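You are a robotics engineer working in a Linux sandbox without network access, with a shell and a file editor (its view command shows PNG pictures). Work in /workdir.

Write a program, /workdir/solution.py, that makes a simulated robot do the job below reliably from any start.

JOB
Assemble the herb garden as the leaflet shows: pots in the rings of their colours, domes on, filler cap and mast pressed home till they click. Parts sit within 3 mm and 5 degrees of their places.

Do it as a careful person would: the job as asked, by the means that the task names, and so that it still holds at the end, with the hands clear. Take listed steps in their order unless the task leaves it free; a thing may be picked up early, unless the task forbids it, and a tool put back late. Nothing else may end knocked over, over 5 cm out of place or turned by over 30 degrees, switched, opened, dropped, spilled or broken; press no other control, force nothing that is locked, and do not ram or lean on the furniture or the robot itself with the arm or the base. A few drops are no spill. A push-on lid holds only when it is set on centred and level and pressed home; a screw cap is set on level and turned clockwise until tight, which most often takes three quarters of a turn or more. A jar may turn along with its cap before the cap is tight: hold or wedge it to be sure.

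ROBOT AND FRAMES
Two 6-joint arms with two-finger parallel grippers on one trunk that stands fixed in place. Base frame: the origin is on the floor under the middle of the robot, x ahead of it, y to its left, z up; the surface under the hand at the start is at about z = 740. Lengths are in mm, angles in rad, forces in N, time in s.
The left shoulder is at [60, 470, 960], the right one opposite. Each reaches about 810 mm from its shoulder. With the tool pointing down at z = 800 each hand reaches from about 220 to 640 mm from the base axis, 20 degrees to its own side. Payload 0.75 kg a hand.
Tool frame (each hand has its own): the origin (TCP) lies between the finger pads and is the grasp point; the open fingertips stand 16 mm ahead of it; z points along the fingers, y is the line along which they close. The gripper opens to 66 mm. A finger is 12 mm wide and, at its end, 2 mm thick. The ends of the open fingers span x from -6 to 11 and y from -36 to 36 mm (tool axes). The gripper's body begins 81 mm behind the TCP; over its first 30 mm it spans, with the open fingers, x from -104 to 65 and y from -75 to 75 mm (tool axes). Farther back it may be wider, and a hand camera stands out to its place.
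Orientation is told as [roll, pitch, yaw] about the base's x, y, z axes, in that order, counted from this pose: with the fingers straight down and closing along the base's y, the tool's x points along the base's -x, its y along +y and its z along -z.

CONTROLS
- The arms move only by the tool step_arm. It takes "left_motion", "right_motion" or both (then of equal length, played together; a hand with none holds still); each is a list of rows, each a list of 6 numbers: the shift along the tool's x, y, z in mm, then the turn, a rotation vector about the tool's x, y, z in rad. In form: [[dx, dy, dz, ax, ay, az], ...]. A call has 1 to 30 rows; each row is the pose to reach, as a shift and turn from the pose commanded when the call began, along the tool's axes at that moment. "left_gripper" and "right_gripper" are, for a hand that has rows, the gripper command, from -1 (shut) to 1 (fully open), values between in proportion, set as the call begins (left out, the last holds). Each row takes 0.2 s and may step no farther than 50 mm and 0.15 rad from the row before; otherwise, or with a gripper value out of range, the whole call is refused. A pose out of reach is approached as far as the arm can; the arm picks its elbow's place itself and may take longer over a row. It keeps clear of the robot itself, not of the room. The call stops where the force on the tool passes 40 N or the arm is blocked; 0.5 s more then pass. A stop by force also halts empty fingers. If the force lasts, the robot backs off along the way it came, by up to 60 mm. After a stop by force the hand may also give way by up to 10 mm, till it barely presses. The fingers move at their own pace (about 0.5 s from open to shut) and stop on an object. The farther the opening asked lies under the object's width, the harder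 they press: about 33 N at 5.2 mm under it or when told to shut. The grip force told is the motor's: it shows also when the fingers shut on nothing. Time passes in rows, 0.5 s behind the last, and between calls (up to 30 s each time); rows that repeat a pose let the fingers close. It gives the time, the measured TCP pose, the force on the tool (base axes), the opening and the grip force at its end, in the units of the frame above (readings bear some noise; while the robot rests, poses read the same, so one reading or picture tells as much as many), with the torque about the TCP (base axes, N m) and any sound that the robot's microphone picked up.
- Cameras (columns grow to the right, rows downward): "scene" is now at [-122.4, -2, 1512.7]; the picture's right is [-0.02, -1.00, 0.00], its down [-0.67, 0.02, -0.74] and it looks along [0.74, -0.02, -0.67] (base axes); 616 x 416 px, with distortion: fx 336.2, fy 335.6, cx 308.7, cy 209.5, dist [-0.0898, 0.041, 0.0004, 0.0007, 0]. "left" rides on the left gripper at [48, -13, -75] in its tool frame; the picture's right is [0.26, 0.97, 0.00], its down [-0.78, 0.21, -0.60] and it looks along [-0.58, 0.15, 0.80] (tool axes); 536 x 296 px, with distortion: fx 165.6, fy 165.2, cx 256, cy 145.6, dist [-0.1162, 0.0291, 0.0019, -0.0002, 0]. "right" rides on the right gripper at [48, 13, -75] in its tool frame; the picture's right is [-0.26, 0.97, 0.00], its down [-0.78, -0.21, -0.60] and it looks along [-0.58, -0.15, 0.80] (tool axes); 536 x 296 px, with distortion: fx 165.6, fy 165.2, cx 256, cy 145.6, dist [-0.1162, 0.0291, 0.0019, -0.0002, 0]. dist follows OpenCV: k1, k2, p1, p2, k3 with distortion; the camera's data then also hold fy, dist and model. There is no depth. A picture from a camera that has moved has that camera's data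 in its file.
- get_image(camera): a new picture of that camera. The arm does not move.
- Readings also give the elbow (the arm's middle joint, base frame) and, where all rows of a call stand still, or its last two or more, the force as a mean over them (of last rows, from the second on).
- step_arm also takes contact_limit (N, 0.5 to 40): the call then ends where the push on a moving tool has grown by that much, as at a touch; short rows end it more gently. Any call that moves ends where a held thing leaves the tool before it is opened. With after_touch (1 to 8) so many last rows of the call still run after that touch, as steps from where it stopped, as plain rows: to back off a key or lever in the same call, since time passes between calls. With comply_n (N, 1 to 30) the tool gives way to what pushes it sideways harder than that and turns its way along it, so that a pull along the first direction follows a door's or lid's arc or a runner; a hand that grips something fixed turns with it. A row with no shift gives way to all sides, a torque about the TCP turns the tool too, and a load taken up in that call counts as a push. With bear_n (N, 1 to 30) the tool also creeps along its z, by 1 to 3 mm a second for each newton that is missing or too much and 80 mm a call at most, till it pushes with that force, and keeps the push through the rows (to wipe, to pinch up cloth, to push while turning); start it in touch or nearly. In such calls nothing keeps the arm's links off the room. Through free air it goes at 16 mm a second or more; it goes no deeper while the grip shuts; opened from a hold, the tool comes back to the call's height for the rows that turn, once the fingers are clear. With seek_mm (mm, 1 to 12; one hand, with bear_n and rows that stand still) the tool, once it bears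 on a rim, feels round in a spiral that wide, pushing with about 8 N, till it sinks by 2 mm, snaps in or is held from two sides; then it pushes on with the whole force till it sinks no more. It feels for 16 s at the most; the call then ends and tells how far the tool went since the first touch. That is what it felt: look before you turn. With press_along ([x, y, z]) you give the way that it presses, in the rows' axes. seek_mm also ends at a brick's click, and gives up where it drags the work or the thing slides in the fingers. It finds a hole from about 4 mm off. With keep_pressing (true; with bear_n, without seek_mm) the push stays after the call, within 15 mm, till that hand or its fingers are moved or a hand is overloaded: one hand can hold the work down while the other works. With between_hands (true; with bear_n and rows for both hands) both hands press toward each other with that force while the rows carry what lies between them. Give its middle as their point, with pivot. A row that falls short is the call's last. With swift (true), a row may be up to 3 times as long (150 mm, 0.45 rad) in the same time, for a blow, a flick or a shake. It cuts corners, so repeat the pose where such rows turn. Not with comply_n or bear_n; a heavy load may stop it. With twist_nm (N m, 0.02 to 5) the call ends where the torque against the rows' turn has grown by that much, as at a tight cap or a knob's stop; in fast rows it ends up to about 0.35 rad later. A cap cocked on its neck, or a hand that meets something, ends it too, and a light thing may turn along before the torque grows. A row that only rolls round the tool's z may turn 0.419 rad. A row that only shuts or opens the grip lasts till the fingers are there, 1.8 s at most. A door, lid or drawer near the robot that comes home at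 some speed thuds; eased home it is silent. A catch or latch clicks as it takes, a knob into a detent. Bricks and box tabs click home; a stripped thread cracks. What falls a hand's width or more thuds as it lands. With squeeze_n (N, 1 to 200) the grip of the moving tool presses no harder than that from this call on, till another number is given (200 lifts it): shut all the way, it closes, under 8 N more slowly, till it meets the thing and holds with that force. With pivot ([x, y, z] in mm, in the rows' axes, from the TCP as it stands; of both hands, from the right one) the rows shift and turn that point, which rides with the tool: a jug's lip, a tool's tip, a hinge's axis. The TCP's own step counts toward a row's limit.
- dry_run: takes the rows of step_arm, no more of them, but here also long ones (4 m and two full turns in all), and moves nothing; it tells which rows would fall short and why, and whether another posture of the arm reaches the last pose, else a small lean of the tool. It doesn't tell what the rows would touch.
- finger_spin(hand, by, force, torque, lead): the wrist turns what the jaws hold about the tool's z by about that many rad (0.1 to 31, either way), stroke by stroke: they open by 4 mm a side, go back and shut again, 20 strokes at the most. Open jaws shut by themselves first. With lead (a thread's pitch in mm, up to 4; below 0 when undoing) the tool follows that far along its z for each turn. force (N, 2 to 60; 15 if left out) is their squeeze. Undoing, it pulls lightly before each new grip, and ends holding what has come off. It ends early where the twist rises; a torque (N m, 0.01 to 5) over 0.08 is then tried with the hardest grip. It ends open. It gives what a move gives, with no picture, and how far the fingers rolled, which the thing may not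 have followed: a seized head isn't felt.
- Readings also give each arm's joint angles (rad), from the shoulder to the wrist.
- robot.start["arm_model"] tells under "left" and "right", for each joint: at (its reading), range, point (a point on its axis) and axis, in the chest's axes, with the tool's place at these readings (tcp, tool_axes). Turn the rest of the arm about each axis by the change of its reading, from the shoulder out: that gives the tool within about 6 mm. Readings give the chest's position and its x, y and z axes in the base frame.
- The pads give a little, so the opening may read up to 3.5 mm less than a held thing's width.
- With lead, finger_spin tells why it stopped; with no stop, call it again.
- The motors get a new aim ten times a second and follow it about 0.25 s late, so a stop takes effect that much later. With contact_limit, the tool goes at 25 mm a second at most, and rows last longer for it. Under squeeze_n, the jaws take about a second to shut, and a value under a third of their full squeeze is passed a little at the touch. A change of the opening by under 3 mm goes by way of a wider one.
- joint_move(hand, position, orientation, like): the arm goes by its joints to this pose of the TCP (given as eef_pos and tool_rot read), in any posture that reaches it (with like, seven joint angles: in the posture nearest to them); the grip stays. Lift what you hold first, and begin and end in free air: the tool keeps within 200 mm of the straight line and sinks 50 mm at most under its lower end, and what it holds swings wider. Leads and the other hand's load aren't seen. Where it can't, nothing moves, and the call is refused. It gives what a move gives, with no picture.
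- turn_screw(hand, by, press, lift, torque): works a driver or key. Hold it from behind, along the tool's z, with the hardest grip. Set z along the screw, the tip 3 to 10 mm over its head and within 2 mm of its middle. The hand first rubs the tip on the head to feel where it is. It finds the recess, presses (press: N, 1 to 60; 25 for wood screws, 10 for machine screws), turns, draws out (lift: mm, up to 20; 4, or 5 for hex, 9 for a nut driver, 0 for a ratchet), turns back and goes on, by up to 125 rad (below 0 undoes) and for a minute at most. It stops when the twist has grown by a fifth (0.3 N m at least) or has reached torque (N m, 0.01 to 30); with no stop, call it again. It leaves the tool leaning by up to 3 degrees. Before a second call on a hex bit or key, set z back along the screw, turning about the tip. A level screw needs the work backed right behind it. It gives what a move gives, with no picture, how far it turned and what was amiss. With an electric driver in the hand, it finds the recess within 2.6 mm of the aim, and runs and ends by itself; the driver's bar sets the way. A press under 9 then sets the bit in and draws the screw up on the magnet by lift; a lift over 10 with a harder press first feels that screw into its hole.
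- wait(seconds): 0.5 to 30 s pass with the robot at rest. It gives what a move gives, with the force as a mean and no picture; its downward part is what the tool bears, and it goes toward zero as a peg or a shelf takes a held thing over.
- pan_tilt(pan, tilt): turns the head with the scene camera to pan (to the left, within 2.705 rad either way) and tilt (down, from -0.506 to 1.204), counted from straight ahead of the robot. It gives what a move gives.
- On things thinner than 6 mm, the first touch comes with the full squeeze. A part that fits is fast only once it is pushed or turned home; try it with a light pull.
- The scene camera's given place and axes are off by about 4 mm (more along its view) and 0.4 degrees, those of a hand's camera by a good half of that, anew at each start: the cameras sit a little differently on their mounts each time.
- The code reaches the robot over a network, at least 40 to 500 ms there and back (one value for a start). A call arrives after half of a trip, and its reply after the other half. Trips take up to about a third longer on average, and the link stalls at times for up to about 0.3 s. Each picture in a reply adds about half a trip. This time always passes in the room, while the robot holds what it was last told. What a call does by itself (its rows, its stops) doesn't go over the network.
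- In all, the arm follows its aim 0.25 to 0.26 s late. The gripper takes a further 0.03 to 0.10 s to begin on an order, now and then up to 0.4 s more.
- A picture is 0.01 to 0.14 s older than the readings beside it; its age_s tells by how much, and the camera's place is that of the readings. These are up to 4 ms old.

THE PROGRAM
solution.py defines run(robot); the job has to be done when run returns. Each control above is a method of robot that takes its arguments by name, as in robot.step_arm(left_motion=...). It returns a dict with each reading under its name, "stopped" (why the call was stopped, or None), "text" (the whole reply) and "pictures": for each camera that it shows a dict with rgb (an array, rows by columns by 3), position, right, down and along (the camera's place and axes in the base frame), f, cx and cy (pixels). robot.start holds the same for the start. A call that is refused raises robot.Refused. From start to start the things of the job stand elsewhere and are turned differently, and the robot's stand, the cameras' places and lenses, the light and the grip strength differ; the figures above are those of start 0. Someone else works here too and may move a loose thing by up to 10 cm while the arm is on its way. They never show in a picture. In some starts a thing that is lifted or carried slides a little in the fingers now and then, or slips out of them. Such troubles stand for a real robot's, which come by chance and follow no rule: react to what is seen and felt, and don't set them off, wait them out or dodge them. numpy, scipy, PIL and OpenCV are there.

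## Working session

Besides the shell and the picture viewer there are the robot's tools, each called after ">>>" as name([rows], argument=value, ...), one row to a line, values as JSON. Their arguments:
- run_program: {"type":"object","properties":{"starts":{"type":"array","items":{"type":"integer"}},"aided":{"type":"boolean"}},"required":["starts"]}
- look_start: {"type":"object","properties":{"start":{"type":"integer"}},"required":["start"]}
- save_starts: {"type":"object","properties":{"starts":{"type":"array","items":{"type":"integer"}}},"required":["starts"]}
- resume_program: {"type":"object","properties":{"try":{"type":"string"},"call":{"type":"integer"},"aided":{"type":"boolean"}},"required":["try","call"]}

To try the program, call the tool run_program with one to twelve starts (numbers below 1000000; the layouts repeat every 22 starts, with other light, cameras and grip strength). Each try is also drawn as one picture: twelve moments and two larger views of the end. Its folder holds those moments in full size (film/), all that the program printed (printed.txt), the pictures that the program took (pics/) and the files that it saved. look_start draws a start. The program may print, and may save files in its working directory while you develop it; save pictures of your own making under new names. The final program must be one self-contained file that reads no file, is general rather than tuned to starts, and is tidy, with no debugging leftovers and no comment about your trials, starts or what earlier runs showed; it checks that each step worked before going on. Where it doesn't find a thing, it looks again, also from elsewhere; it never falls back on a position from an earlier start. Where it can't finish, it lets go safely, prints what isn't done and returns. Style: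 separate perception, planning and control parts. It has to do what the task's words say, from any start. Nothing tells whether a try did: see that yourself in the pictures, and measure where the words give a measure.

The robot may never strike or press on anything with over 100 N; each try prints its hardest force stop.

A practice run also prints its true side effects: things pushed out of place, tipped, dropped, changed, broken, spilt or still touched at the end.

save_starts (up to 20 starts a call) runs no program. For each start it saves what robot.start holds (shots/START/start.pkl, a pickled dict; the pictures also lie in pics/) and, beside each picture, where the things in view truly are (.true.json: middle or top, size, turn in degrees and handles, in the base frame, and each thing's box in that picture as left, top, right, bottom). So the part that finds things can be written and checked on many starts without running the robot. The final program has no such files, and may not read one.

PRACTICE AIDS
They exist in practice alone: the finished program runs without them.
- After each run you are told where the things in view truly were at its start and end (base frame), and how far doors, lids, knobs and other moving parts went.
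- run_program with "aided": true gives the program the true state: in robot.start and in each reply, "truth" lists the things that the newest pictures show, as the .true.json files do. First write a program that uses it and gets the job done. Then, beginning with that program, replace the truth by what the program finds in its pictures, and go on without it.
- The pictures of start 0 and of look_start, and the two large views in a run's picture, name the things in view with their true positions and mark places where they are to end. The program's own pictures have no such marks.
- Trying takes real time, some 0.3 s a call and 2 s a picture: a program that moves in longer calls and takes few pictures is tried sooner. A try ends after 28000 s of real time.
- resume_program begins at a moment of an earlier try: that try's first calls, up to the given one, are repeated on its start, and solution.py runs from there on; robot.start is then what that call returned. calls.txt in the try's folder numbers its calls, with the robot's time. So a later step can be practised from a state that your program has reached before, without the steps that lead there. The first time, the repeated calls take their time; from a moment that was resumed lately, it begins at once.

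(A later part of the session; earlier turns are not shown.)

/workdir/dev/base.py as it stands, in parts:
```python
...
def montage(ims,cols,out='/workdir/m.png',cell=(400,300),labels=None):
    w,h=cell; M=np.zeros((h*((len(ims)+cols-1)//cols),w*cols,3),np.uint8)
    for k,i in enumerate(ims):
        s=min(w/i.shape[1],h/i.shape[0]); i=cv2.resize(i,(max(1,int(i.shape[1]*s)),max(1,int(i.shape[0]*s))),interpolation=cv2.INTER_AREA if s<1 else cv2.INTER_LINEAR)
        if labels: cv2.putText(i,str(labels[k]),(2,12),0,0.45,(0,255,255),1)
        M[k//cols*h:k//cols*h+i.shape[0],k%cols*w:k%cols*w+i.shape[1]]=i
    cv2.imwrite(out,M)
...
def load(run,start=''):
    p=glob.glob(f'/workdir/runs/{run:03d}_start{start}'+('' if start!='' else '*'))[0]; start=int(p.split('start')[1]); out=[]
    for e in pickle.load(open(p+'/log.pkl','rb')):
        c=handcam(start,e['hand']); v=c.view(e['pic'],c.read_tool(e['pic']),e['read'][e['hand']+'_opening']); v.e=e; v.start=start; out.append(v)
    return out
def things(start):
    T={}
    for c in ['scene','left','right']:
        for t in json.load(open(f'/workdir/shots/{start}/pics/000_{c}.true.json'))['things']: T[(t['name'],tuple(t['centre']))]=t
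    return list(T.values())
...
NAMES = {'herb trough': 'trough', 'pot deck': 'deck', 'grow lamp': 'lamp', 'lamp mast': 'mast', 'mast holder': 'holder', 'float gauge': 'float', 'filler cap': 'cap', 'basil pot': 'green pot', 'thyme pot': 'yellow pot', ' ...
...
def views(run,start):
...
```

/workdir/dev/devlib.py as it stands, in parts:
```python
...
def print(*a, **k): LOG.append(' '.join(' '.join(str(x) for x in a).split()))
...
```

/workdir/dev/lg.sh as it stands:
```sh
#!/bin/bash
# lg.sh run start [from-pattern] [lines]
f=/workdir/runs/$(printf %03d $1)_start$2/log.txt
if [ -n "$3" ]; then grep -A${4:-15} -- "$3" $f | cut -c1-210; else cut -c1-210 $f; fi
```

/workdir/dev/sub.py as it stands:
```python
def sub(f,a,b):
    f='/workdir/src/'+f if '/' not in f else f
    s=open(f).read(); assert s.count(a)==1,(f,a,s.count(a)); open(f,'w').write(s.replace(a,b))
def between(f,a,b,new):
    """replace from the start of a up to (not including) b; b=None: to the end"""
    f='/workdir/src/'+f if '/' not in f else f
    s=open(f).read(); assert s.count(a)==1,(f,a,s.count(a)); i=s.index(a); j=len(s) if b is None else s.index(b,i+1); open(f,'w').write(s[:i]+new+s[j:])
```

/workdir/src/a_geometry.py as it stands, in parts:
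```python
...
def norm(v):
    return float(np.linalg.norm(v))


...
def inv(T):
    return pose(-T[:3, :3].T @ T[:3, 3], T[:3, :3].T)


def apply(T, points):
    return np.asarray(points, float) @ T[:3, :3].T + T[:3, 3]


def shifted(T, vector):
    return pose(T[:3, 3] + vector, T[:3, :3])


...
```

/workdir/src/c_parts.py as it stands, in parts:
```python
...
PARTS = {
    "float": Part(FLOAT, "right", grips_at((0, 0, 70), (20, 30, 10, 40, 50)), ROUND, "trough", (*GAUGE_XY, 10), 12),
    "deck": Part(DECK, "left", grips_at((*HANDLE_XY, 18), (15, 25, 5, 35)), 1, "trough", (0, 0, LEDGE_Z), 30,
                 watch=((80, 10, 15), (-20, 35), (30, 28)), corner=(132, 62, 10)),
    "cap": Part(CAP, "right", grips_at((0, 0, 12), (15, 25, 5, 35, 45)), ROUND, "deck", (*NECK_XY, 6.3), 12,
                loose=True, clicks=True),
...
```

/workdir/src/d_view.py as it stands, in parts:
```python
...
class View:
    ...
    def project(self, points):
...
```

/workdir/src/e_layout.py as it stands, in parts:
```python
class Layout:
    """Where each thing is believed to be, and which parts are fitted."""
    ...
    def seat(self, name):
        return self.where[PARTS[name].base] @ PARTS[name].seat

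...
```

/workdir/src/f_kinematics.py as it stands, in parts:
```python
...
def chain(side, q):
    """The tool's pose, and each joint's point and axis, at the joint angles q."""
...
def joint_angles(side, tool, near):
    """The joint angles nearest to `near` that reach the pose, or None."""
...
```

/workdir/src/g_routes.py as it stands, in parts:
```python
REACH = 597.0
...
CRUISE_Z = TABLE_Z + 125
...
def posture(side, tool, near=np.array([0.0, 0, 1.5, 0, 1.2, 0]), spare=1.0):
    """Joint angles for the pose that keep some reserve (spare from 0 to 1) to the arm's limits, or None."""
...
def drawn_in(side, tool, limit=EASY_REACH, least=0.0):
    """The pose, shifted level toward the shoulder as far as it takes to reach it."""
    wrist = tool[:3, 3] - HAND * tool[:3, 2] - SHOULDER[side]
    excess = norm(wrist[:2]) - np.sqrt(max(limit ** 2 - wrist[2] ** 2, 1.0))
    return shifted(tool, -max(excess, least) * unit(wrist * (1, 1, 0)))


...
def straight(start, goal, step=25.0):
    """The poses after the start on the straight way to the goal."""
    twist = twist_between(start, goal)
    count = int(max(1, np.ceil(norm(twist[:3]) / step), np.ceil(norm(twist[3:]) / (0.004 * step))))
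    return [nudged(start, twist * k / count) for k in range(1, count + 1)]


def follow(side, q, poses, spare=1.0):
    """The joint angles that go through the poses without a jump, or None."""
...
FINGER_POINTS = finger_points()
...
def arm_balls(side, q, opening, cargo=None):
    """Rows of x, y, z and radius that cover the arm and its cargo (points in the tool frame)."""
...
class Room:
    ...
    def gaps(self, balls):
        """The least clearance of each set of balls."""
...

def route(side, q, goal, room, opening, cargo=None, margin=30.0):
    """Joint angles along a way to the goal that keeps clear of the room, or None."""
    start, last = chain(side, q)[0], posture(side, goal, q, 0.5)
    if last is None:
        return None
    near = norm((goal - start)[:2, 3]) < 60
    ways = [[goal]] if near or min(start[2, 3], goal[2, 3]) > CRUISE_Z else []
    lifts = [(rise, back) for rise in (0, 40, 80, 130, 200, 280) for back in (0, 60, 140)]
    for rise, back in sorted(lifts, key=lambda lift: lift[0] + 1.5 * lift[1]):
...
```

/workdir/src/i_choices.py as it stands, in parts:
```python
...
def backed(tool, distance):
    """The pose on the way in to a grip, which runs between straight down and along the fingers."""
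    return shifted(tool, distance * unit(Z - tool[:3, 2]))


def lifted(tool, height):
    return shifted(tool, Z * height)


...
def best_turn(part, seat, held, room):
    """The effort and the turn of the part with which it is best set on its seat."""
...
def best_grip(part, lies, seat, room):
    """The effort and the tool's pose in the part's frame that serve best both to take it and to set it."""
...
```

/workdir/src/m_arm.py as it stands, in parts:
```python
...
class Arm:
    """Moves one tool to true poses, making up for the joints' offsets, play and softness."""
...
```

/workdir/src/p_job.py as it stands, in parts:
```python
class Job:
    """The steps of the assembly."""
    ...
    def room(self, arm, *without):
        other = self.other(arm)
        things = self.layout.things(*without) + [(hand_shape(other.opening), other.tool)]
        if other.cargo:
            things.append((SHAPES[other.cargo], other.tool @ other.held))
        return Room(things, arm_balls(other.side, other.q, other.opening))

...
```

View /workdir/start0/pics/000_scene.png

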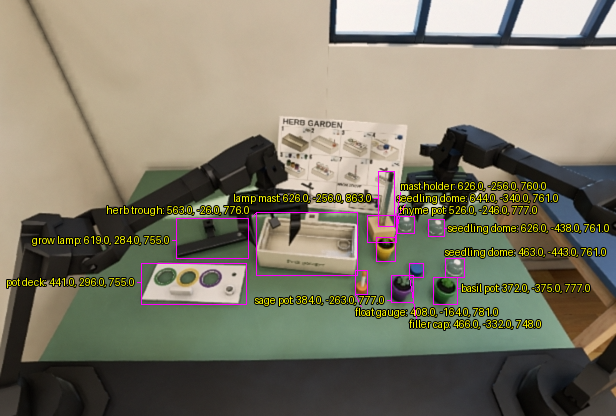

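```bash
cd /workdir; ls runs | tail -14; ls runs/019_start3; dev/lg.sh 19 3 "== green dome" 14; dev/lg.sh 19 3 "== lamp" 14
```

```text
017_start14
018_start14
019_start1
019_start11
019_start12
019_start15
019_start17
019_start2
019_start21
019_start3
019_start4
019_start6
019_start8
019_start9
calls.txt
film
film.png
log.pkl
log.txt
pics
printed.txt
solution.py
state_cap.pkl
state_deck.pkl
state_drag.pkl
state_float.pkl
state_green_dome.pkl
state_green_dome1.pkl
state_green_pot.pkl
state_lamp.pkl
state_lamp1.pkl
state_lamp2.pkl
state_mast.pkl
state_purple_dome.pkl
state_purple_pot.pkl
state_yellow_dome.pkl
state_yellow_pot.pkl
== green dome: call 206, t=364
v98 close_in green dome [ 0.09 -0.62 -0.61 0.19 0.44 -0.2 ] lean 35 green dome 0.80/74 | green dome 0.85/77 | green dome 0.74/63 | green dome 0.79/68 | green dome 0.74/63
v99 holds green dome opening 46.3 tilt 0.5 green dome 0.71/62 | green dome 0.71/62
SETBACK no clear way for the right arm
== green dome1: call 222, t=385
v101 off [ 0.46 1.37 30.77] rot [ 0.52 0.21 -0.19] F [0.3, 0.9, 1.4] trough 0.95/113 | deck 1.00/34 | green dome 0.89/87 TRUE [ 1. 1.5 30.8] tilt 0
v102 off [ 0.95 1.97 16.14] rot [0.31 0.23 0.02] F [-0.2, 1.4, 2.3] trough 0.94/117 | deck 1.00/32 | green dome 0.84/82 TRUE [ 2. 1.5 15.8] tilt 0
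v103 off [ 1.11 1.38 11.07] rot [-0.1 -0. -0.13] F [-0.9, -1.0, 1.4] trough 0.94/118 | deck 1.00/40 | green dome 0.83/83 TRUE [ 2. 1.5 10.8] tilt 0
v104 off [-0.39 0.07 12.19] rot [0.14 0.2 0.19] F [-1.2, -1.5, -1.9] trough 0.96/120 | deck 1.00/39 | green dome 0.81/81 TRUE [ 1. 0.5 11.8] tilt 0
v105 off [0.11 0.08 0.93] rot [-1.68 0.56 -0.11] F [3.8, 6.1, 0.1] trough 0.91/103 | deck 0.98/42 | green dome 0.86/69 TRUE [-1. 0.5 0.8] tilt 2
v106 seated [-0.49 0.26 0.23 0.25 0.19 0. ] trough 0.95/143 | deck 0.98/43 | green dome 0.91/55

TRUE [-1. 0.5 -0.2] tilt 0
== yellow dome: call 239, t=417
v112 close_in yellow dome [-0.94 0.12 0.39 -0.22 0.55 -0.02] lean 24 green dome 0.83/75 | green dome 0.76/68 | green dome 0.69/67 | green dome 0.72/70
v113 holds yellow dome opening 46.4 tilt 0.3 green dome 0.58/54 | green dome 0.58/54
v114 off [ 1.75 0.24 28.04] rot [ 0.42 -0.38 -0.02] F [-2.7, -5.4, 0.0] trough 0.94/145 | deck 0.99/74 | green dome 0.81/78 TRUE [ 1. 0.5 27.8] tilt 0
v115 off [-1.39 2.05 17.85] rot [ 0.15 -0.26 -0.06] F [-3.1, -5.1, 0.7] trough 0.93/138 | deck 1.00/73 | green dome 0.75/73 | green dome 0.75/73 TRUE [-2. 2.5 17.8] tilt 0
v116 off [-2.43 1.02 12.92] rot [ 0.21 -0.05 0.36] F [0.2, 0.0, 1.1] trough 0.94/136 | deck 0.99/71 | green dome 0.73/71 | green dome 0.73/71 TRUE [-3. 1.5 12.8] tilt 0
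== lamp: call 354, t=621
SETBACK no clear way for the left arm
== lamp1: call 355, t=0
SETBACK no clear way for the left arm
== lamp2: call 356, t=0
SETBACK no clear way for the left arm
```

```bash
cd /workdir/dev; cat >> base.py <<'EOF'
def state(run,start,step):
    d=pickle.load(open(f'/workdir/runs/{run:03d}_start{start}/state_{step.replace(" ","_")}.pkl','rb')); job=Job.__new__(Job); job.layout=Layout(); job.layout.__dict__.update(d['layout']); job.arms={}
    for s in d['arms']:
        a=job.arms[s]=Arm.__new__(Arm); a.__dict__.update(d['arms'][s])
    return job
EOF
cat > r1.py <<'EOF'
from base import *
for start in (3,21):
    job=state(19,start,'lamp'); arm=job.arms['left']; part=PARTS['lamp']; L=job.layout
    cost,grip=best_grip(part,L.where['lamp'],L.seat('lamp'),job.room(arm,'lamp'))
    print(cost,grip[:3,3],[np.allclose(g,grip) for g in part.grips])
    goal=backed(L.where['lamp']@grip,70)
    print(arm.q,posture('left',goal),posture('left',goal,arm.q,0.5))
    q=arm.q
    for T in straight(arm.tool,goal):
        q2=joint_angles('left',T,q); print(q2); q=q if q2 is None else q2
job=state(19,3,'green dome'); arm=job.arms['right']; part=PARTS['green dome']; L=job.layout
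cost,grip=best_grip(part,L.where['green dome'],L.seat('green dome'),job.room(arm,'green dome'))
t=lifted(L.where['green dome']@grip,45); q=posture('right',t); print(q)
held=inv(grip); held=held@inv(best_turn(part,L.seat('green dome'),held,job.room(arm,'green dome'))[1]); goal=lifted(L.seat('green dome'),30)@inv(held); print(posture('right',goal))
for T in straight(t,goal):
    q2=joint_angles('right',T,q); print(q2); q=q if q2 is None else q2
EOF
python r1.py
```

```text
8.19306390275909 [-0.   -0.65 19.62] [False, False, False, False, True, False, False, False]
[-0.01 -0.26  1.95 -0.    1.45 -0.  ] [ 0.25  0.57  1.95  0.18 -0.34 -0.13] [ 0.25  0.57  1.95  0.18 -0.34 -0.13]
[ 0.02 -0.24  1.97  0.    1.34  0.01]
[ 0.04 -0.21  2.    0.01  1.22  0.02]
[ 0.07 -0.18  2.03  0.01  1.1   0.03]
[ 0.09 -0.15  2.05  0.01  0.98  0.04]
[ 0.11 -0.11  2.07  0.    0.86  0.05]
[ 0.13 -0.06  2.09 -0.01  0.73  0.07]
[ 0.15 -0.01  2.1  -0.02  0.61  0.08]
[ 0.16  0.04  2.11 -0.03  0.48  0.1 ]
[ 0.18  0.1   2.11 -0.07  0.35  0.13]
[ 0.19  0.17  2.1  -0.13  0.23  0.2 ]
[ 0.21  0.24  2.09 -0.34  0.11  0.41]
[ 0.22  0.32  2.07 -1.89  0.05  1.96]
[ 0.23  0.4   2.04 -2.77  0.14  2.83]
[ 0.24  0.48  2.   -2.91  0.24  2.97]
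[ 0.25  0.57  1.95 -2.96  0.34  3.01]
9.18665924204804 [-0.   -0.65 19.62] [False, False, False, False, True, False, False, False]
[-0.01 -0.27  1.96 -0.    1.45 -0.01] [ 0.24  0.63  1.81  0.11 -0.27 -0.09] [ 0.24  0.63  1.81  0.11 -0.27 -0.09]
[ 0.02 -0.24  1.98  0.    1.34  0.  ]
[ 0.04 -0.21  2.    0.01  1.23  0.01]
[ 0.07 -0.17  2.01  0.01  1.12  0.02]
[ 0.09 -0.14  2.03  0.01  1.01  0.03]
[ 0.11 -0.1   2.04  0.01  0.9   0.04]
[ 0.12 -0.05  2.05  0.01  0.78  0.05]
[0.14 0.   2.05 0.   0.67 0.05]
[ 0.16  0.06  2.05 -0.    0.55  0.06]
[ 0.17  0.11  2.05 -0.02  0.44  0.07]
[ 0.19  0.18  2.04 -0.03  0.33  0.09]
[ 0.2   0.25  2.02 -0.07  0.22  0.12]
[ 0.21  0.32  1.99 -0.17  0.11  0.22]
[ 0.22  0.39  1.96 -1.27  0.02  1.31]
[ 0.23  0.47  1.92  0.28 -0.09 -0.24]
[ 0.24  0.55  1.87  0.15 -0.18 -0.12]
[ 0.24  0.63  1.81  0.11 -0.27 -0.09]
[-0.15  0.28  2.29  1.38  0.37 -1.95]
[ 1.06  0.73  1.2  -0.02  0.6   0.03]
[-0.08  0.26  2.3   1.41  0.35 -1.93]
[-0.01  0.25  2.32  1.43  0.32 -1.91]
[ 0.07  0.24  2.32  1.44  0.3  -1.88]
[ 0.14  0.23  2.32  1.44  0.27 -1.83]
[ 0.21  0.22  2.31  1.42  0.24 -1.77]
[ 0.29  0.22  2.3   1.38  0.22 -1.69]
[ 0.36  0.23  2.28  1.31  0.19 -1.58]
[ 0.43  0.23  2.26  1.21  0.17 -1.43]
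[ 0.49  0.24  2.22  1.06  0.16 -1.25]
[ 0.55  0.26  2.19  0.87  0.15 -1.03]
[ 0.61  0.27  2.15  0.67  0.15 -0.8 ]
[ 0.67  0.29  2.1   0.49  0.16 -0.59]
[ 0.72  0.32  2.05  0.33  0.18 -0.41]
[ 0.76  0.34  1.99  0.22  0.2  -0.28]
[ 0.81  0.37  1.93  0.14  0.23 -0.18]
[ 0.85  0.41  1.86  0.08  0.27 -0.11]
[ 0.89  0.44  1.79  0.04  0.3  -0.06]
[ 0.92  0.48  1.71  0.02  0.34 -0.02]
[ 0.96  0.52  1.62  0.    0.39 -0.  ]
[ 0.99  0.57  1.53 -0.01  0.43  0.01]
[ 1.01  0.62  1.43 -0.02  0.48  0.02]
[ 1.04  0.67  1.32 -0.02  0.54  0.03]
[ 1.06  0.73  1.2  -0.02  0.6   0.03]
```

```bash
cd /workdir/dev; cat > s1.py <<'EOF'
from base import *
ims=[];lab=[]
for s in (1,2,3,4,6,8,9,11,12,15,17,21):
    v=views(19,s)[0]
    c=v.project(np.array([[800,520,1050.],[250,-620,740],[250,520,740],[800,-620,1050]])); lo=c.min(0).clip(0).astype(int); hi=c.max(0).astype(int)
    ims.append(v.rgb.astype(np.uint8)[lo[1]:hi[1],lo[0]:hi[0],::-1].copy()); lab.append(s)
montage(ims,3,cell=(620,350),labels=lab)
EOF
python s1.py
```

```text
(no output)
```

View /workdir/m.png

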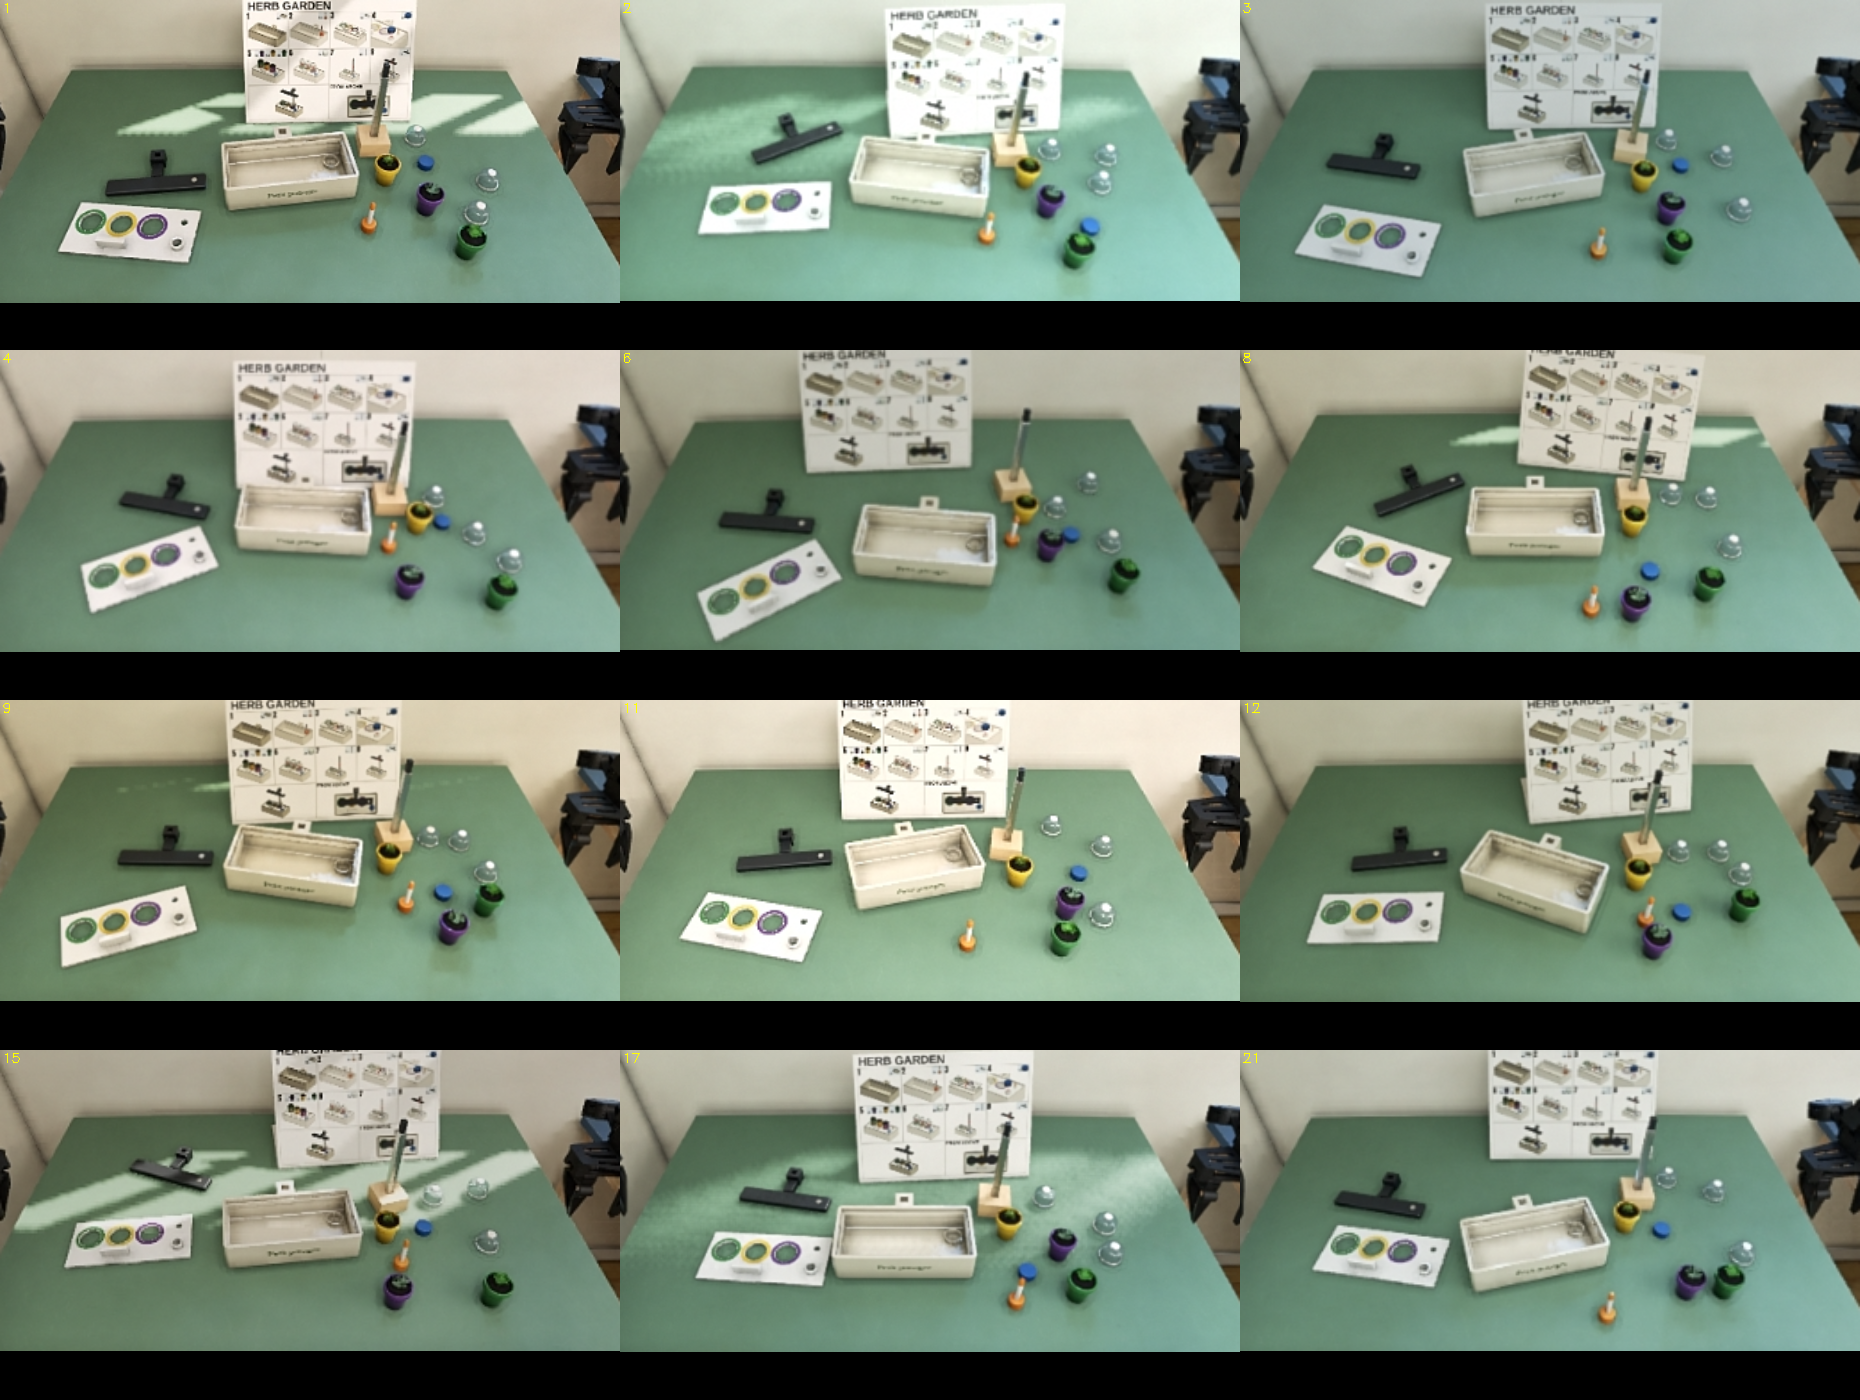

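```bash
cd /workdir/dev; cat > ed1.py <<'EOF'
from sub import *
between('g_routes.py','def route(',None,'''def leg(side, q, goal):
    """Joint angles to the goal: on the straight way, or by the joints where the wrist would turn over on it."""
    last = posture(side, goal, spare=0.5)
    if last is None:
        return None
    path = follow(side, q, straight(chain(side, q)[0], goal), 0.5)
    if path is None or not np.allclose(path[-1], last):
        path = list(np.linspace(q, last, 2 + int(np.abs(last - q).max() / 0.07))[1:])
    return path


def route(side, q, goal, room, opening, cargo=None, margin=30.0):
    """Joint angles along a way to the goal that keeps clear of the room, or None."""
    start, last = chain(side, q)[0], posture(side, goal, spare=0.5)
    if last is None:
        return None
    near = norm((goal - start)[:2, 3]) < 60
    ways = [[goal]] if near or min(start[2, 3], goal[2, 3]) > CRUISE_Z else []
    lifts = [(rise, back) for rise in (0, 40, 80, 130, 200, 280) for back in (0, 60, 140)]
    for rise, back in sorted(lifts, key=lambda lift: lift[0] + 1.5 * lift[1]):
        height = min(max(start[2, 3], goal[2, 3], 0 if near else CRUISE_Z) + rise, 1120)
        above = [drawn_in(side, shifted(T, Z * max(height - T[2, 3], 0)), REACH - 10, back) for T in (start, goal)]
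        ways += [[above[1], goal], [above[0], goal], above + [goal]]
    first_gap, last_gap = room.gaps([arm_balls(side, end, opening, cargo) for end in (q, last)])
    best, least_lack = None, 0.6
    for way in ways:
        if any(posture(side, stop, spare=0.5) is None for stop in way):
            continue
        path = [q]
        for stop in way:
            path += leg(side, path[-1], stop)
        dense = np.array([p for a, b in zip(path, path[1:]) for p in ((a + b) / 2, b)])
        balls = np.array([arm_balls(side, p, opening, cargo) for p in dense])
        tips = balls[:, 0, :3]
        near_start = first_gap - 2 + 0.15 * np.linalg.norm(tips - apply(start, FINGER_POINTS[0] + Y * opening / 2), axis=1)
        near_goal = last_gap - 2 + 0.15 * np.linalg.norm(tips - tips[-1], axis=1)
        wanted = np.minimum(margin, np.minimum(near_start, near_goal))
        lack = ((wanted - room.gaps(balls)) / np.maximum(wanted, 4.0)).max()
        if lack <= 0:
            return path[1:]
        if lack < least_lack:
            best, least_lack = path[1:], lack
    return best
''')
sub('g_routes.py','''    last = posture(side, goal, spare=0.5)
    if last is None:
        return None
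    path = follow(side, q, straight(chain(side, q)[0], goal), 0.5)
''','''    last = posture(side, goal, spare=0.5)
    path = follow(side, q, straight(chain(side, q)[0], goal), 0.5)
''')
EOF
python ed1.py; cat > r2.py <<'EOF'
from base import *
for start in (3,21):
    job=state(19,start,'lamp'); arm=job.arms['left']; part=PARTS['lamp']; L=job.layout
    cost,grip=best_grip(part,L.where['lamp'],L.seat('lamp'),job.room(arm,'lamp'))
    goal=backed(L.where['lamp']@grip,70)
    p=route('left',arm.q,goal,job.room(arm),48); print(np.array(p))
L=pickle.load(open('/workdir/runs/019_start3/log.pkl','rb'))
print([t for t in L['views'][0]['truth'] if t['name'] not in NAMES])
print([t for t in L['views'][0]['truth'] if 'mast' in t['name']])
EOF
python r2.py
```

```text
[[ 0.03 -0.24  1.93  0.    1.37  0.01]
 [ 0.06 -0.22  1.92  0.01  1.28  0.03]
 [ 0.08 -0.2   1.91  0.01  1.19  0.04]
 [ 0.11 -0.17  1.9   0.    1.1   0.05]
 [ 0.13 -0.14  1.89 -0.01  1.    0.07]
 [ 0.15 -0.11  1.88 -0.02  0.9   0.08]
 [ 0.17 -0.08  1.87 -0.03  0.79  0.09]
 [ 0.19 -0.04  1.85 -0.05  0.69  0.11]
 [ 0.21  0.    1.84 -0.07  0.58  0.13]
 [ 0.22  0.05  1.82 -0.1   0.48  0.15]
 [ 0.24  0.1   1.8  -0.15  0.37  0.19]
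 [ 0.25  0.15  1.77 -0.23  0.27  0.26]
 [ 0.25  0.2   1.79 -0.18  0.2   0.22]
 [ 0.25  0.25  1.81 -0.14  0.13  0.17]
 [ 0.25  0.29  1.83 -0.09  0.07  0.13]
 [ 0.25  0.34  1.85 -0.05 -0.    0.09]
 [ 0.25  0.38  1.87 -0.   -0.07  0.05]
 [ 0.25  0.43  1.89  0.04 -0.14  0.  ]
 [ 0.25  0.48  1.91  0.09 -0.21 -0.04]
 [ 0.25  0.52  1.93  0.13 -0.27 -0.08]
 [ 0.25  0.57  1.95  0.18 -0.34 -0.13]]
[[ 0.02 -0.24  1.94  0.    1.37  0.01]
 [ 0.05 -0.21  1.92  0.01  1.29  0.02]
 [ 0.08 -0.18  1.9   0.01  1.21  0.03]
 [ 0.1  -0.15  1.88  0.01  1.12  0.04]
 [ 0.13 -0.12  1.86  0.01  1.03  0.05]
 [ 0.15 -0.09  1.84  0.    0.94  0.06]
 [ 0.17 -0.05  1.82 -0.01  0.85  0.06]
 [ 0.18 -0.01  1.8  -0.02  0.76  0.07]
 [ 0.2   0.04  1.77 -0.03  0.66  0.07]
 [ 0.21  0.08  1.75 -0.04  0.57  0.08]
 [ 0.22  0.14  1.71 -0.05  0.48  0.09]
 [ 0.23  0.19  1.68 -0.07  0.39  0.1 ]
 [ 0.24  0.25  1.63 -0.1   0.3   0.11]
 [ 0.24  0.29  1.65 -0.07  0.24  0.09]
 [ 0.24  0.34  1.67 -0.05  0.17  0.07]
 [ 0.24  0.38  1.69 -0.03  0.11  0.05]
 [ 0.24  0.42  1.71 -0.01  0.05  0.02]
 [ 0.24  0.46  1.73  0.02 -0.01  0.  ]
 [ 0.24  0.5   1.75  0.04 -0.08 -0.02]
 [ 0.24  0.55  1.77  0.06 -0.14 -0.04]
 [ 0.24  0.59  1.79  0.09 -0.2  -0.06]
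 [ 0.24  0.63  1.81  0.11 -0.27 -0.09]]
[]
[{'name': 'lamp mast', 'centre': [647.0, -253.0, 863.0], 'size': [16.0, 16.0, 230.0], 'yaw': -104.0, 'tilt': 0, 'foot_top_z': [748.0, 978.0]}]
```

```bash
cd /workdir/dev; python - <<'EOF'
from base import *
for s in (1,3,4):
    L=pickle.load(open(f'/workdir/runs/019_start{s}/log.pkl','rb'))
    print([t['name'] for t in L['views'][0]['truth']]); print(state(19,s,'deck').layout.where.keys())
print([t for t in things(3) if 'holder' in t['name']])
print([t for t in things(0) if 'holder' in t['name']])
EOF
cat ../runs/019_start3/printed.txt | cut -c1-300 | head -30; ls ../shots
```

```text
['herb trough', 'float gauge', 'pot deck', 'basil pot', 'seedling dome', 'thyme pot', 'seedling dome', 'sage pot', 'seedling dome', 'grow lamp', 'filler cap', 'lamp mast']
dict_keys(['trough', 'deck', 'green pot', 'green dome', 'yellow pot', 'yellow dome', 'purple pot', 'purple dome', 'lamp', 'cap', 'mast', 'float'])
['herb trough', 'float gauge', 'pot deck', 'basil pot', 'seedling dome', 'thyme pot', 'seedling dome', 'sage pot', 'seedling dome', 'grow lamp', 'filler cap', 'lamp mast']
dict_keys(['trough', 'deck', 'green pot', 'green dome', 'yellow pot', 'yellow dome', 'purple pot', 'purple dome', 'lamp', 'cap', 'mast', 'float'])
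['herb trough', 'float gauge', 'pot deck', 'basil pot', 'seedling dome', 'thyme pot', 'seedling dome', 'sage pot', 'seedling dome', 'grow lamp', 'filler cap', 'lamp mast']
dict_keys(['trough', 'deck', 'green pot', 'green dome', 'yellow pot', 'yellow dome', 'purple pot', 'purple dome', 'lamp', 'cap', 'mast', 'float'])
[]
[{'name': 'mast holder', 'centre': [626.0, -256.0, 760.0], 'size': [70.0, 70.0, 40.0], 'yaw': -82.0, 'tilt': 0, 'foot_top_z': [740.0, 780.0], 'box': [274, 126, 313, 166]}]
green dome : no clear way for the right arm
lamp : no clear way for the left arm
lamp : no clear way for the left arm
lamp : no clear way for the left arm
0
1
10
11
12
13
14
15
16
17
18
19
2
20
21
3
4
5
6
7
8
9
```

```bash
cd /workdir/dev; ./lg.sh 19 8 "== mast:" 26; ./lg.sh 19 12 "== mast:" 22
```

```text
== mast: call 324, t=593
v152 close_in mast [ 0.31 0.82 1.32 0.06 -0.08 -0.34] lean 45 mast 0.88/102 | mast 0.93/126 | mast 0.76/112
v153 holds mast opening 15.2 tilt 1.6 mast 0.72/83 | mast 0.75/88
v154 holds mast opening 15.2 tilt 1.5 mast 0.45/67 | mast 0.48/70
v155 off [ 1.03 5.59 72.62] rot [-0.91 -1.52 -0.6 ] F [0.4, -0.1, 1.8] trough 0.81/171 | mast 0.87/143 TRUE [-2. 1.5 50. ] tilt 2
v156 off [-4.51 4.02 72.71] rot [ 1.4 -0.85 -0.43] F [0.4, -0.1, 1.8] trough 0.90/144 | mast 0.72/143 | mast 0.73/143 TRUE [-2. 1.5 50. ] tilt 2
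v157 off [-5.24 1.11 70.56] rot [ 1.64 -0.33 0.04] F [-3.6, -2.2, 5.4] trough 0.92/147 | mast 0.73/148 | mast 0.76/151 TRUE [-2. 0.5 50. ] tilt 2
v158 off [-4.59 4.02 70.24] rot [ 0.18 -1.1 -0.66] F [1.3, 0.5, 14.7] trough 0.90/144 | mast 0.49/97 | mast 0.71/134 | mast 0.67/126 TRUE [-4. 2.5 50. ] tilt 1
v159 off [-5.56 2.54 68.34] rot [ 0.51 0.08 -0.34] F [4.2, 3.7, 20.6] trough 0.92/146 | mast 0.42/74 | mast 0.81/156 | mast 0.82/159 TRUE [-4. 2.5 50. ] tilt 1
v160 off [-4.54 1.65 69. ] rot [ 1.71 -0.54 -0. ] F [4.4, 2.8, 8.2] trough 0.91/146 | mast 0.78/154 | mast 0.79/157 TRUE [-2. -0.5 50. ] tilt 2
v161 off [-6.73 2.69 68.61] rot [ 1.57 -0.28 -0.56] F [-3.6, -4.9, 16.6] trough 0.92/147 | mast 0.74/147 | mast 0.75/154 TRUE [-3. 0.5 50. ] tilt 2
v162 off [-6.22 3.12 65.98] rot [ 1.21 -0.11 -0.21] F [1.0, 1.3, 20.5] trough 0.94/148 | mast 0.71/146 | mast 0.75/148 TRUE [-4. 0.5 50. ] tilt 2
v163 off [-4.78 1.27 51.58] rot [ 1.37 -0.02 -0.35] F [0.4, -0.7, 19.9] trough 0.96/142 | mast 0.75/165 | mast 0.76/167 TRUE [-2. -1.5 50. ] tilt 2
v164 off [-5.99 0.47 53.38] rot [2.11 0.47 0.12] F [-3.9, -3.7, 13.6] trough 0.95/138 | mast 0.47/97 | mast 0.74/163 | mast 0.74/161 TRUE [-2. -1.5 50. ] tilt 2
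SETBACK the mast does not line up with its seat
== mast1: call 361, t=661
v166 holds mast opening 15.2 tilt 1.4 mast 0.63/79 | mast 0.77/97 | mast 0.75/91
v167 off [ 4.16 -8.26 50.87] rot [-0.87 0. -0.26] F [2.8, 1.0, 4.5] trough 0.94/177 | mast 0.81/163 TRUE [ 2. -9.5 50. ] tilt 1
v168 off [ 3.39 -8.38 51.42] rot [-0.73 0.16 -0.18] F [2.8, 1.0, 4.5] trough 0.96/131 | mast 0.81/160 TRUE [ 2. -9.5 50. ] tilt 1
v169 off [ 5.37 -4.5 52.34] rot [-1.04 0.99 0.03] F [-4.2, -4.1, -1.9] trough 0.95/131 | mast 0.78/155 | mast 0.79/160 TRUE [ 4. -2.5 51. ] tilt 1
v170 off [ 5.21 -1.98 53.04] rot [-1.27 1.06 0.31] F [5.8, 3.5, 5.6] trough 0.94/135 | mast 0.50/86 | mast 0.77/161 | mast 0.78/165 TRUE [ 3. -1.5 50. ] tilt 1
v171 off [ 3.97 -1.31 53.13] rot [-1.03 0.79 -0.08] F [6.4, 2.3, 5.2] trough 0.95/137 | mast 0.76/156 | mast 0.77/161 TRUE [ 2. -2.5 50. ] tilt 2
v172 off [ 3.42 -1.36 52.55] rot [-0.91 0.29 -0.06] F [6.6, 3.8, 4.1] trough 0.95/135 | mast 0.73/148 | mast 0.77/159 TRUE [ 2. -3.5 50. ] tilt 2
v173 off [ 5.15 -0.78 52.33] rot [-1.69 0.11 0.3 ] F [5.0, 2.2, 1.5] trough 0.95/137 | mast 0.54/118 | mast 0.71/153 | mast 0.72/154 TRUE [ 1. -4.5 50. ] tilt 2
v174 off [ 3.85 -0.62 51.85] rot [-1.08 0.16 -0.08] F [6.4, 3.8, 3.8] trough 0.97/137 | mast 0.76/154 | mast 0.79/165 TRUE [ 2. -3.5 50. ] tilt 2
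v175 off [ 3.97 -0.96 52.47] rot [-0.9 0.55 0.09] F [4.8, 3.3, 1.6] trough 0.96/136 | mast 0.77/161 | mast 0.81/168 TRUE [ 2. -3.5 50. ] tilt 2
v176 off [ 3.66 -1.04 53.06] rot [-0.86 0.6 0.16] F [4.0, 3.0, 2.3] trough 0.96/135 | mast 0.79/163 | mast 0.83/174 TRUE [ 2. -4.5 50. ] tilt 2
== mast: call 335, t=615
v153 close_in mast [-1.26 0.2 0.06 -0.11 -0.1 0.27] lean 40 mast 0.83/97 | mast 0.88/127 | mast 0.79/124
v154 holds mast opening 15.2 tilt 1.0 mast 0.80/99
v155 holds mast opening 15.1 tilt 0.3 mast 0.81/99
v156 off [ 0.53 2.37 69.36] rot [ 0.69 -0.46 -0.29] F [0.1, 1.3, 1.0] trough 0.95/205 | mast 0.69/141 | mast 0.70/143 TRUE [ 0.77 0.35 66. ] tilt 1
v157 off [ 1.21 2.86 69.36] rot [ 0.31 -0.66 -0.9 ] F [0.1, 1.3, 1.0] trough 0.96/153 | mast 0.66/127 | mast 0.64/124 TRUE [ 0.77 0.35 65. ] tilt 1
v158 off [ 1.26 0.9 57.51] rot [-0.05 0.31 -0.85] F [-0.9, 0.2, 0.5] trough 0.96/144 | mast 0.61/132 | mast 0.62/131 TRUE [-0.15 -0.04 57. ] tilt 0
v159 off [-0.13 0.36 53.09] rot [-0.07 -0.01 -0.15] F [0.7, 0.3, 1.2] trough 0.93/142 | mast 0.62/130 | mast 0.64/133 TRUE [-0.68 -1.35 52. ] tilt 0
v160 off [ 0.89 1.15 40.83] rot [-0.38 -0.16 -0.85] F [2.0, 1.5, 2.1] trough 0.95/138 | mast 0.62/131 | mast 0.62/133 TRUE [-1.07 -0.43 40. ] tilt 1
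v161 off [0.8 1.61 4.63] rot [-0.18 -0.07 -0.5 ] F [0.5, -0.4, 2.4] trough 0.95/140 | mast 0.66/105 | mast 0.69/109 TRUE [-0.15 -0.04 5. ] tilt 0
[359 step_arm] ['heard: snap']
SETBACK the mast sits askew trough 0.94/136 | mast 0.67/112 | mast 0.79/137 | mast 0.79/137
== mast1: call 369, t=681
v168 close_in mast [-0.25 0.11 0.02 0.05 0.15 0.13] lean 40 mast 0.53/61 | mast 0.51/69 | mast 0.57/77 | mast 0.54/75 | mast 0.54/77
[381 step_arm] ['heard: pop']
v169 holds mast opening 15.2 tilt 1.2 mast 0.68/81 | mast 0.83/111 | mast 0.82/110
v170 holds mast opening 15.2 tilt 0.8 mast 0.77/104 | mast 0.76/103
v171 off [-1.81 2.92 69.73] rot [ 0.1 -0.81 1.76] F [-3.4, -3.9, -1.6] trough 0.94/198 | mast 0.83/162 TRUE [-5.02 -1.68 70. ] tilt 1
v172 off [-6.02 -0. 69.77] rot [ 0.86 -0.31 1.25] F [-3.4, -3.9, -1.6] trough 0.95/155 | mast 0.62/122 | mast 0.62/122 TRUE [-5.02 -1.68 70. ] tilt 1
v173 off [ 2.19 -0.39 55.47] rot [-0.52 0.06 -0.09] F [1.2, 0.8, 2.1] trough 0.95/147 | mast 0.62/134 | mast 0.61/131 TRUE [ 1.18 -3.3 54. ] tilt 1
v174 off [ 0.28 -0.39 54.95] rot [-0.06 -0.01 0.32] F [1.6, 1.8, 2.0] trough 0.94/142 | mast 0.59/128 | mast 0.60/130 TRUE [-0.65 -4.11 53. ] tilt 0
v175 off [ 0.45 2. 50.2 ] rot [-0.98 -0.28 -1.08] F [2.5, 1.4, 12.8] trough 0.91/140 | mast 0.64/130 | mast 0.65/137 TRUE [-2.38 -2.69 50. ] tilt 1
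v176 off [ 0.58 -0.19 60.37] rot [ 0.3 0.16 -0.21] F [5.1, 5.3, -1.1] trough 0.96/147 | mast 0.61/132 | mast 0.59/127 TRUE [ 0.26 -3.71 59. ] tilt 1
```

```bash
cd /workdir/dev; cat > m1.py <<'EOF'
from base import *
ims=[];lab=[]
for s,idx in ((8,(153,154,155,156)),(12,(155,156,157,162)),):
    V=views(19,s)
    for i in idx:
        v=V[i]; ims.append(cv2.resize((255*(v.rgb/255)**0.8).astype(np.uint8),None,fx=2,fy=2,interpolation=cv2.INTER_CUBIC)[::-1,::-1,::-1].copy()); lab.append(f'{s} {i} {v.hand}')
montage(ims,2,cell=(900,497),labels=lab)
EOF
python m1.py
```

```text
(no output)
```

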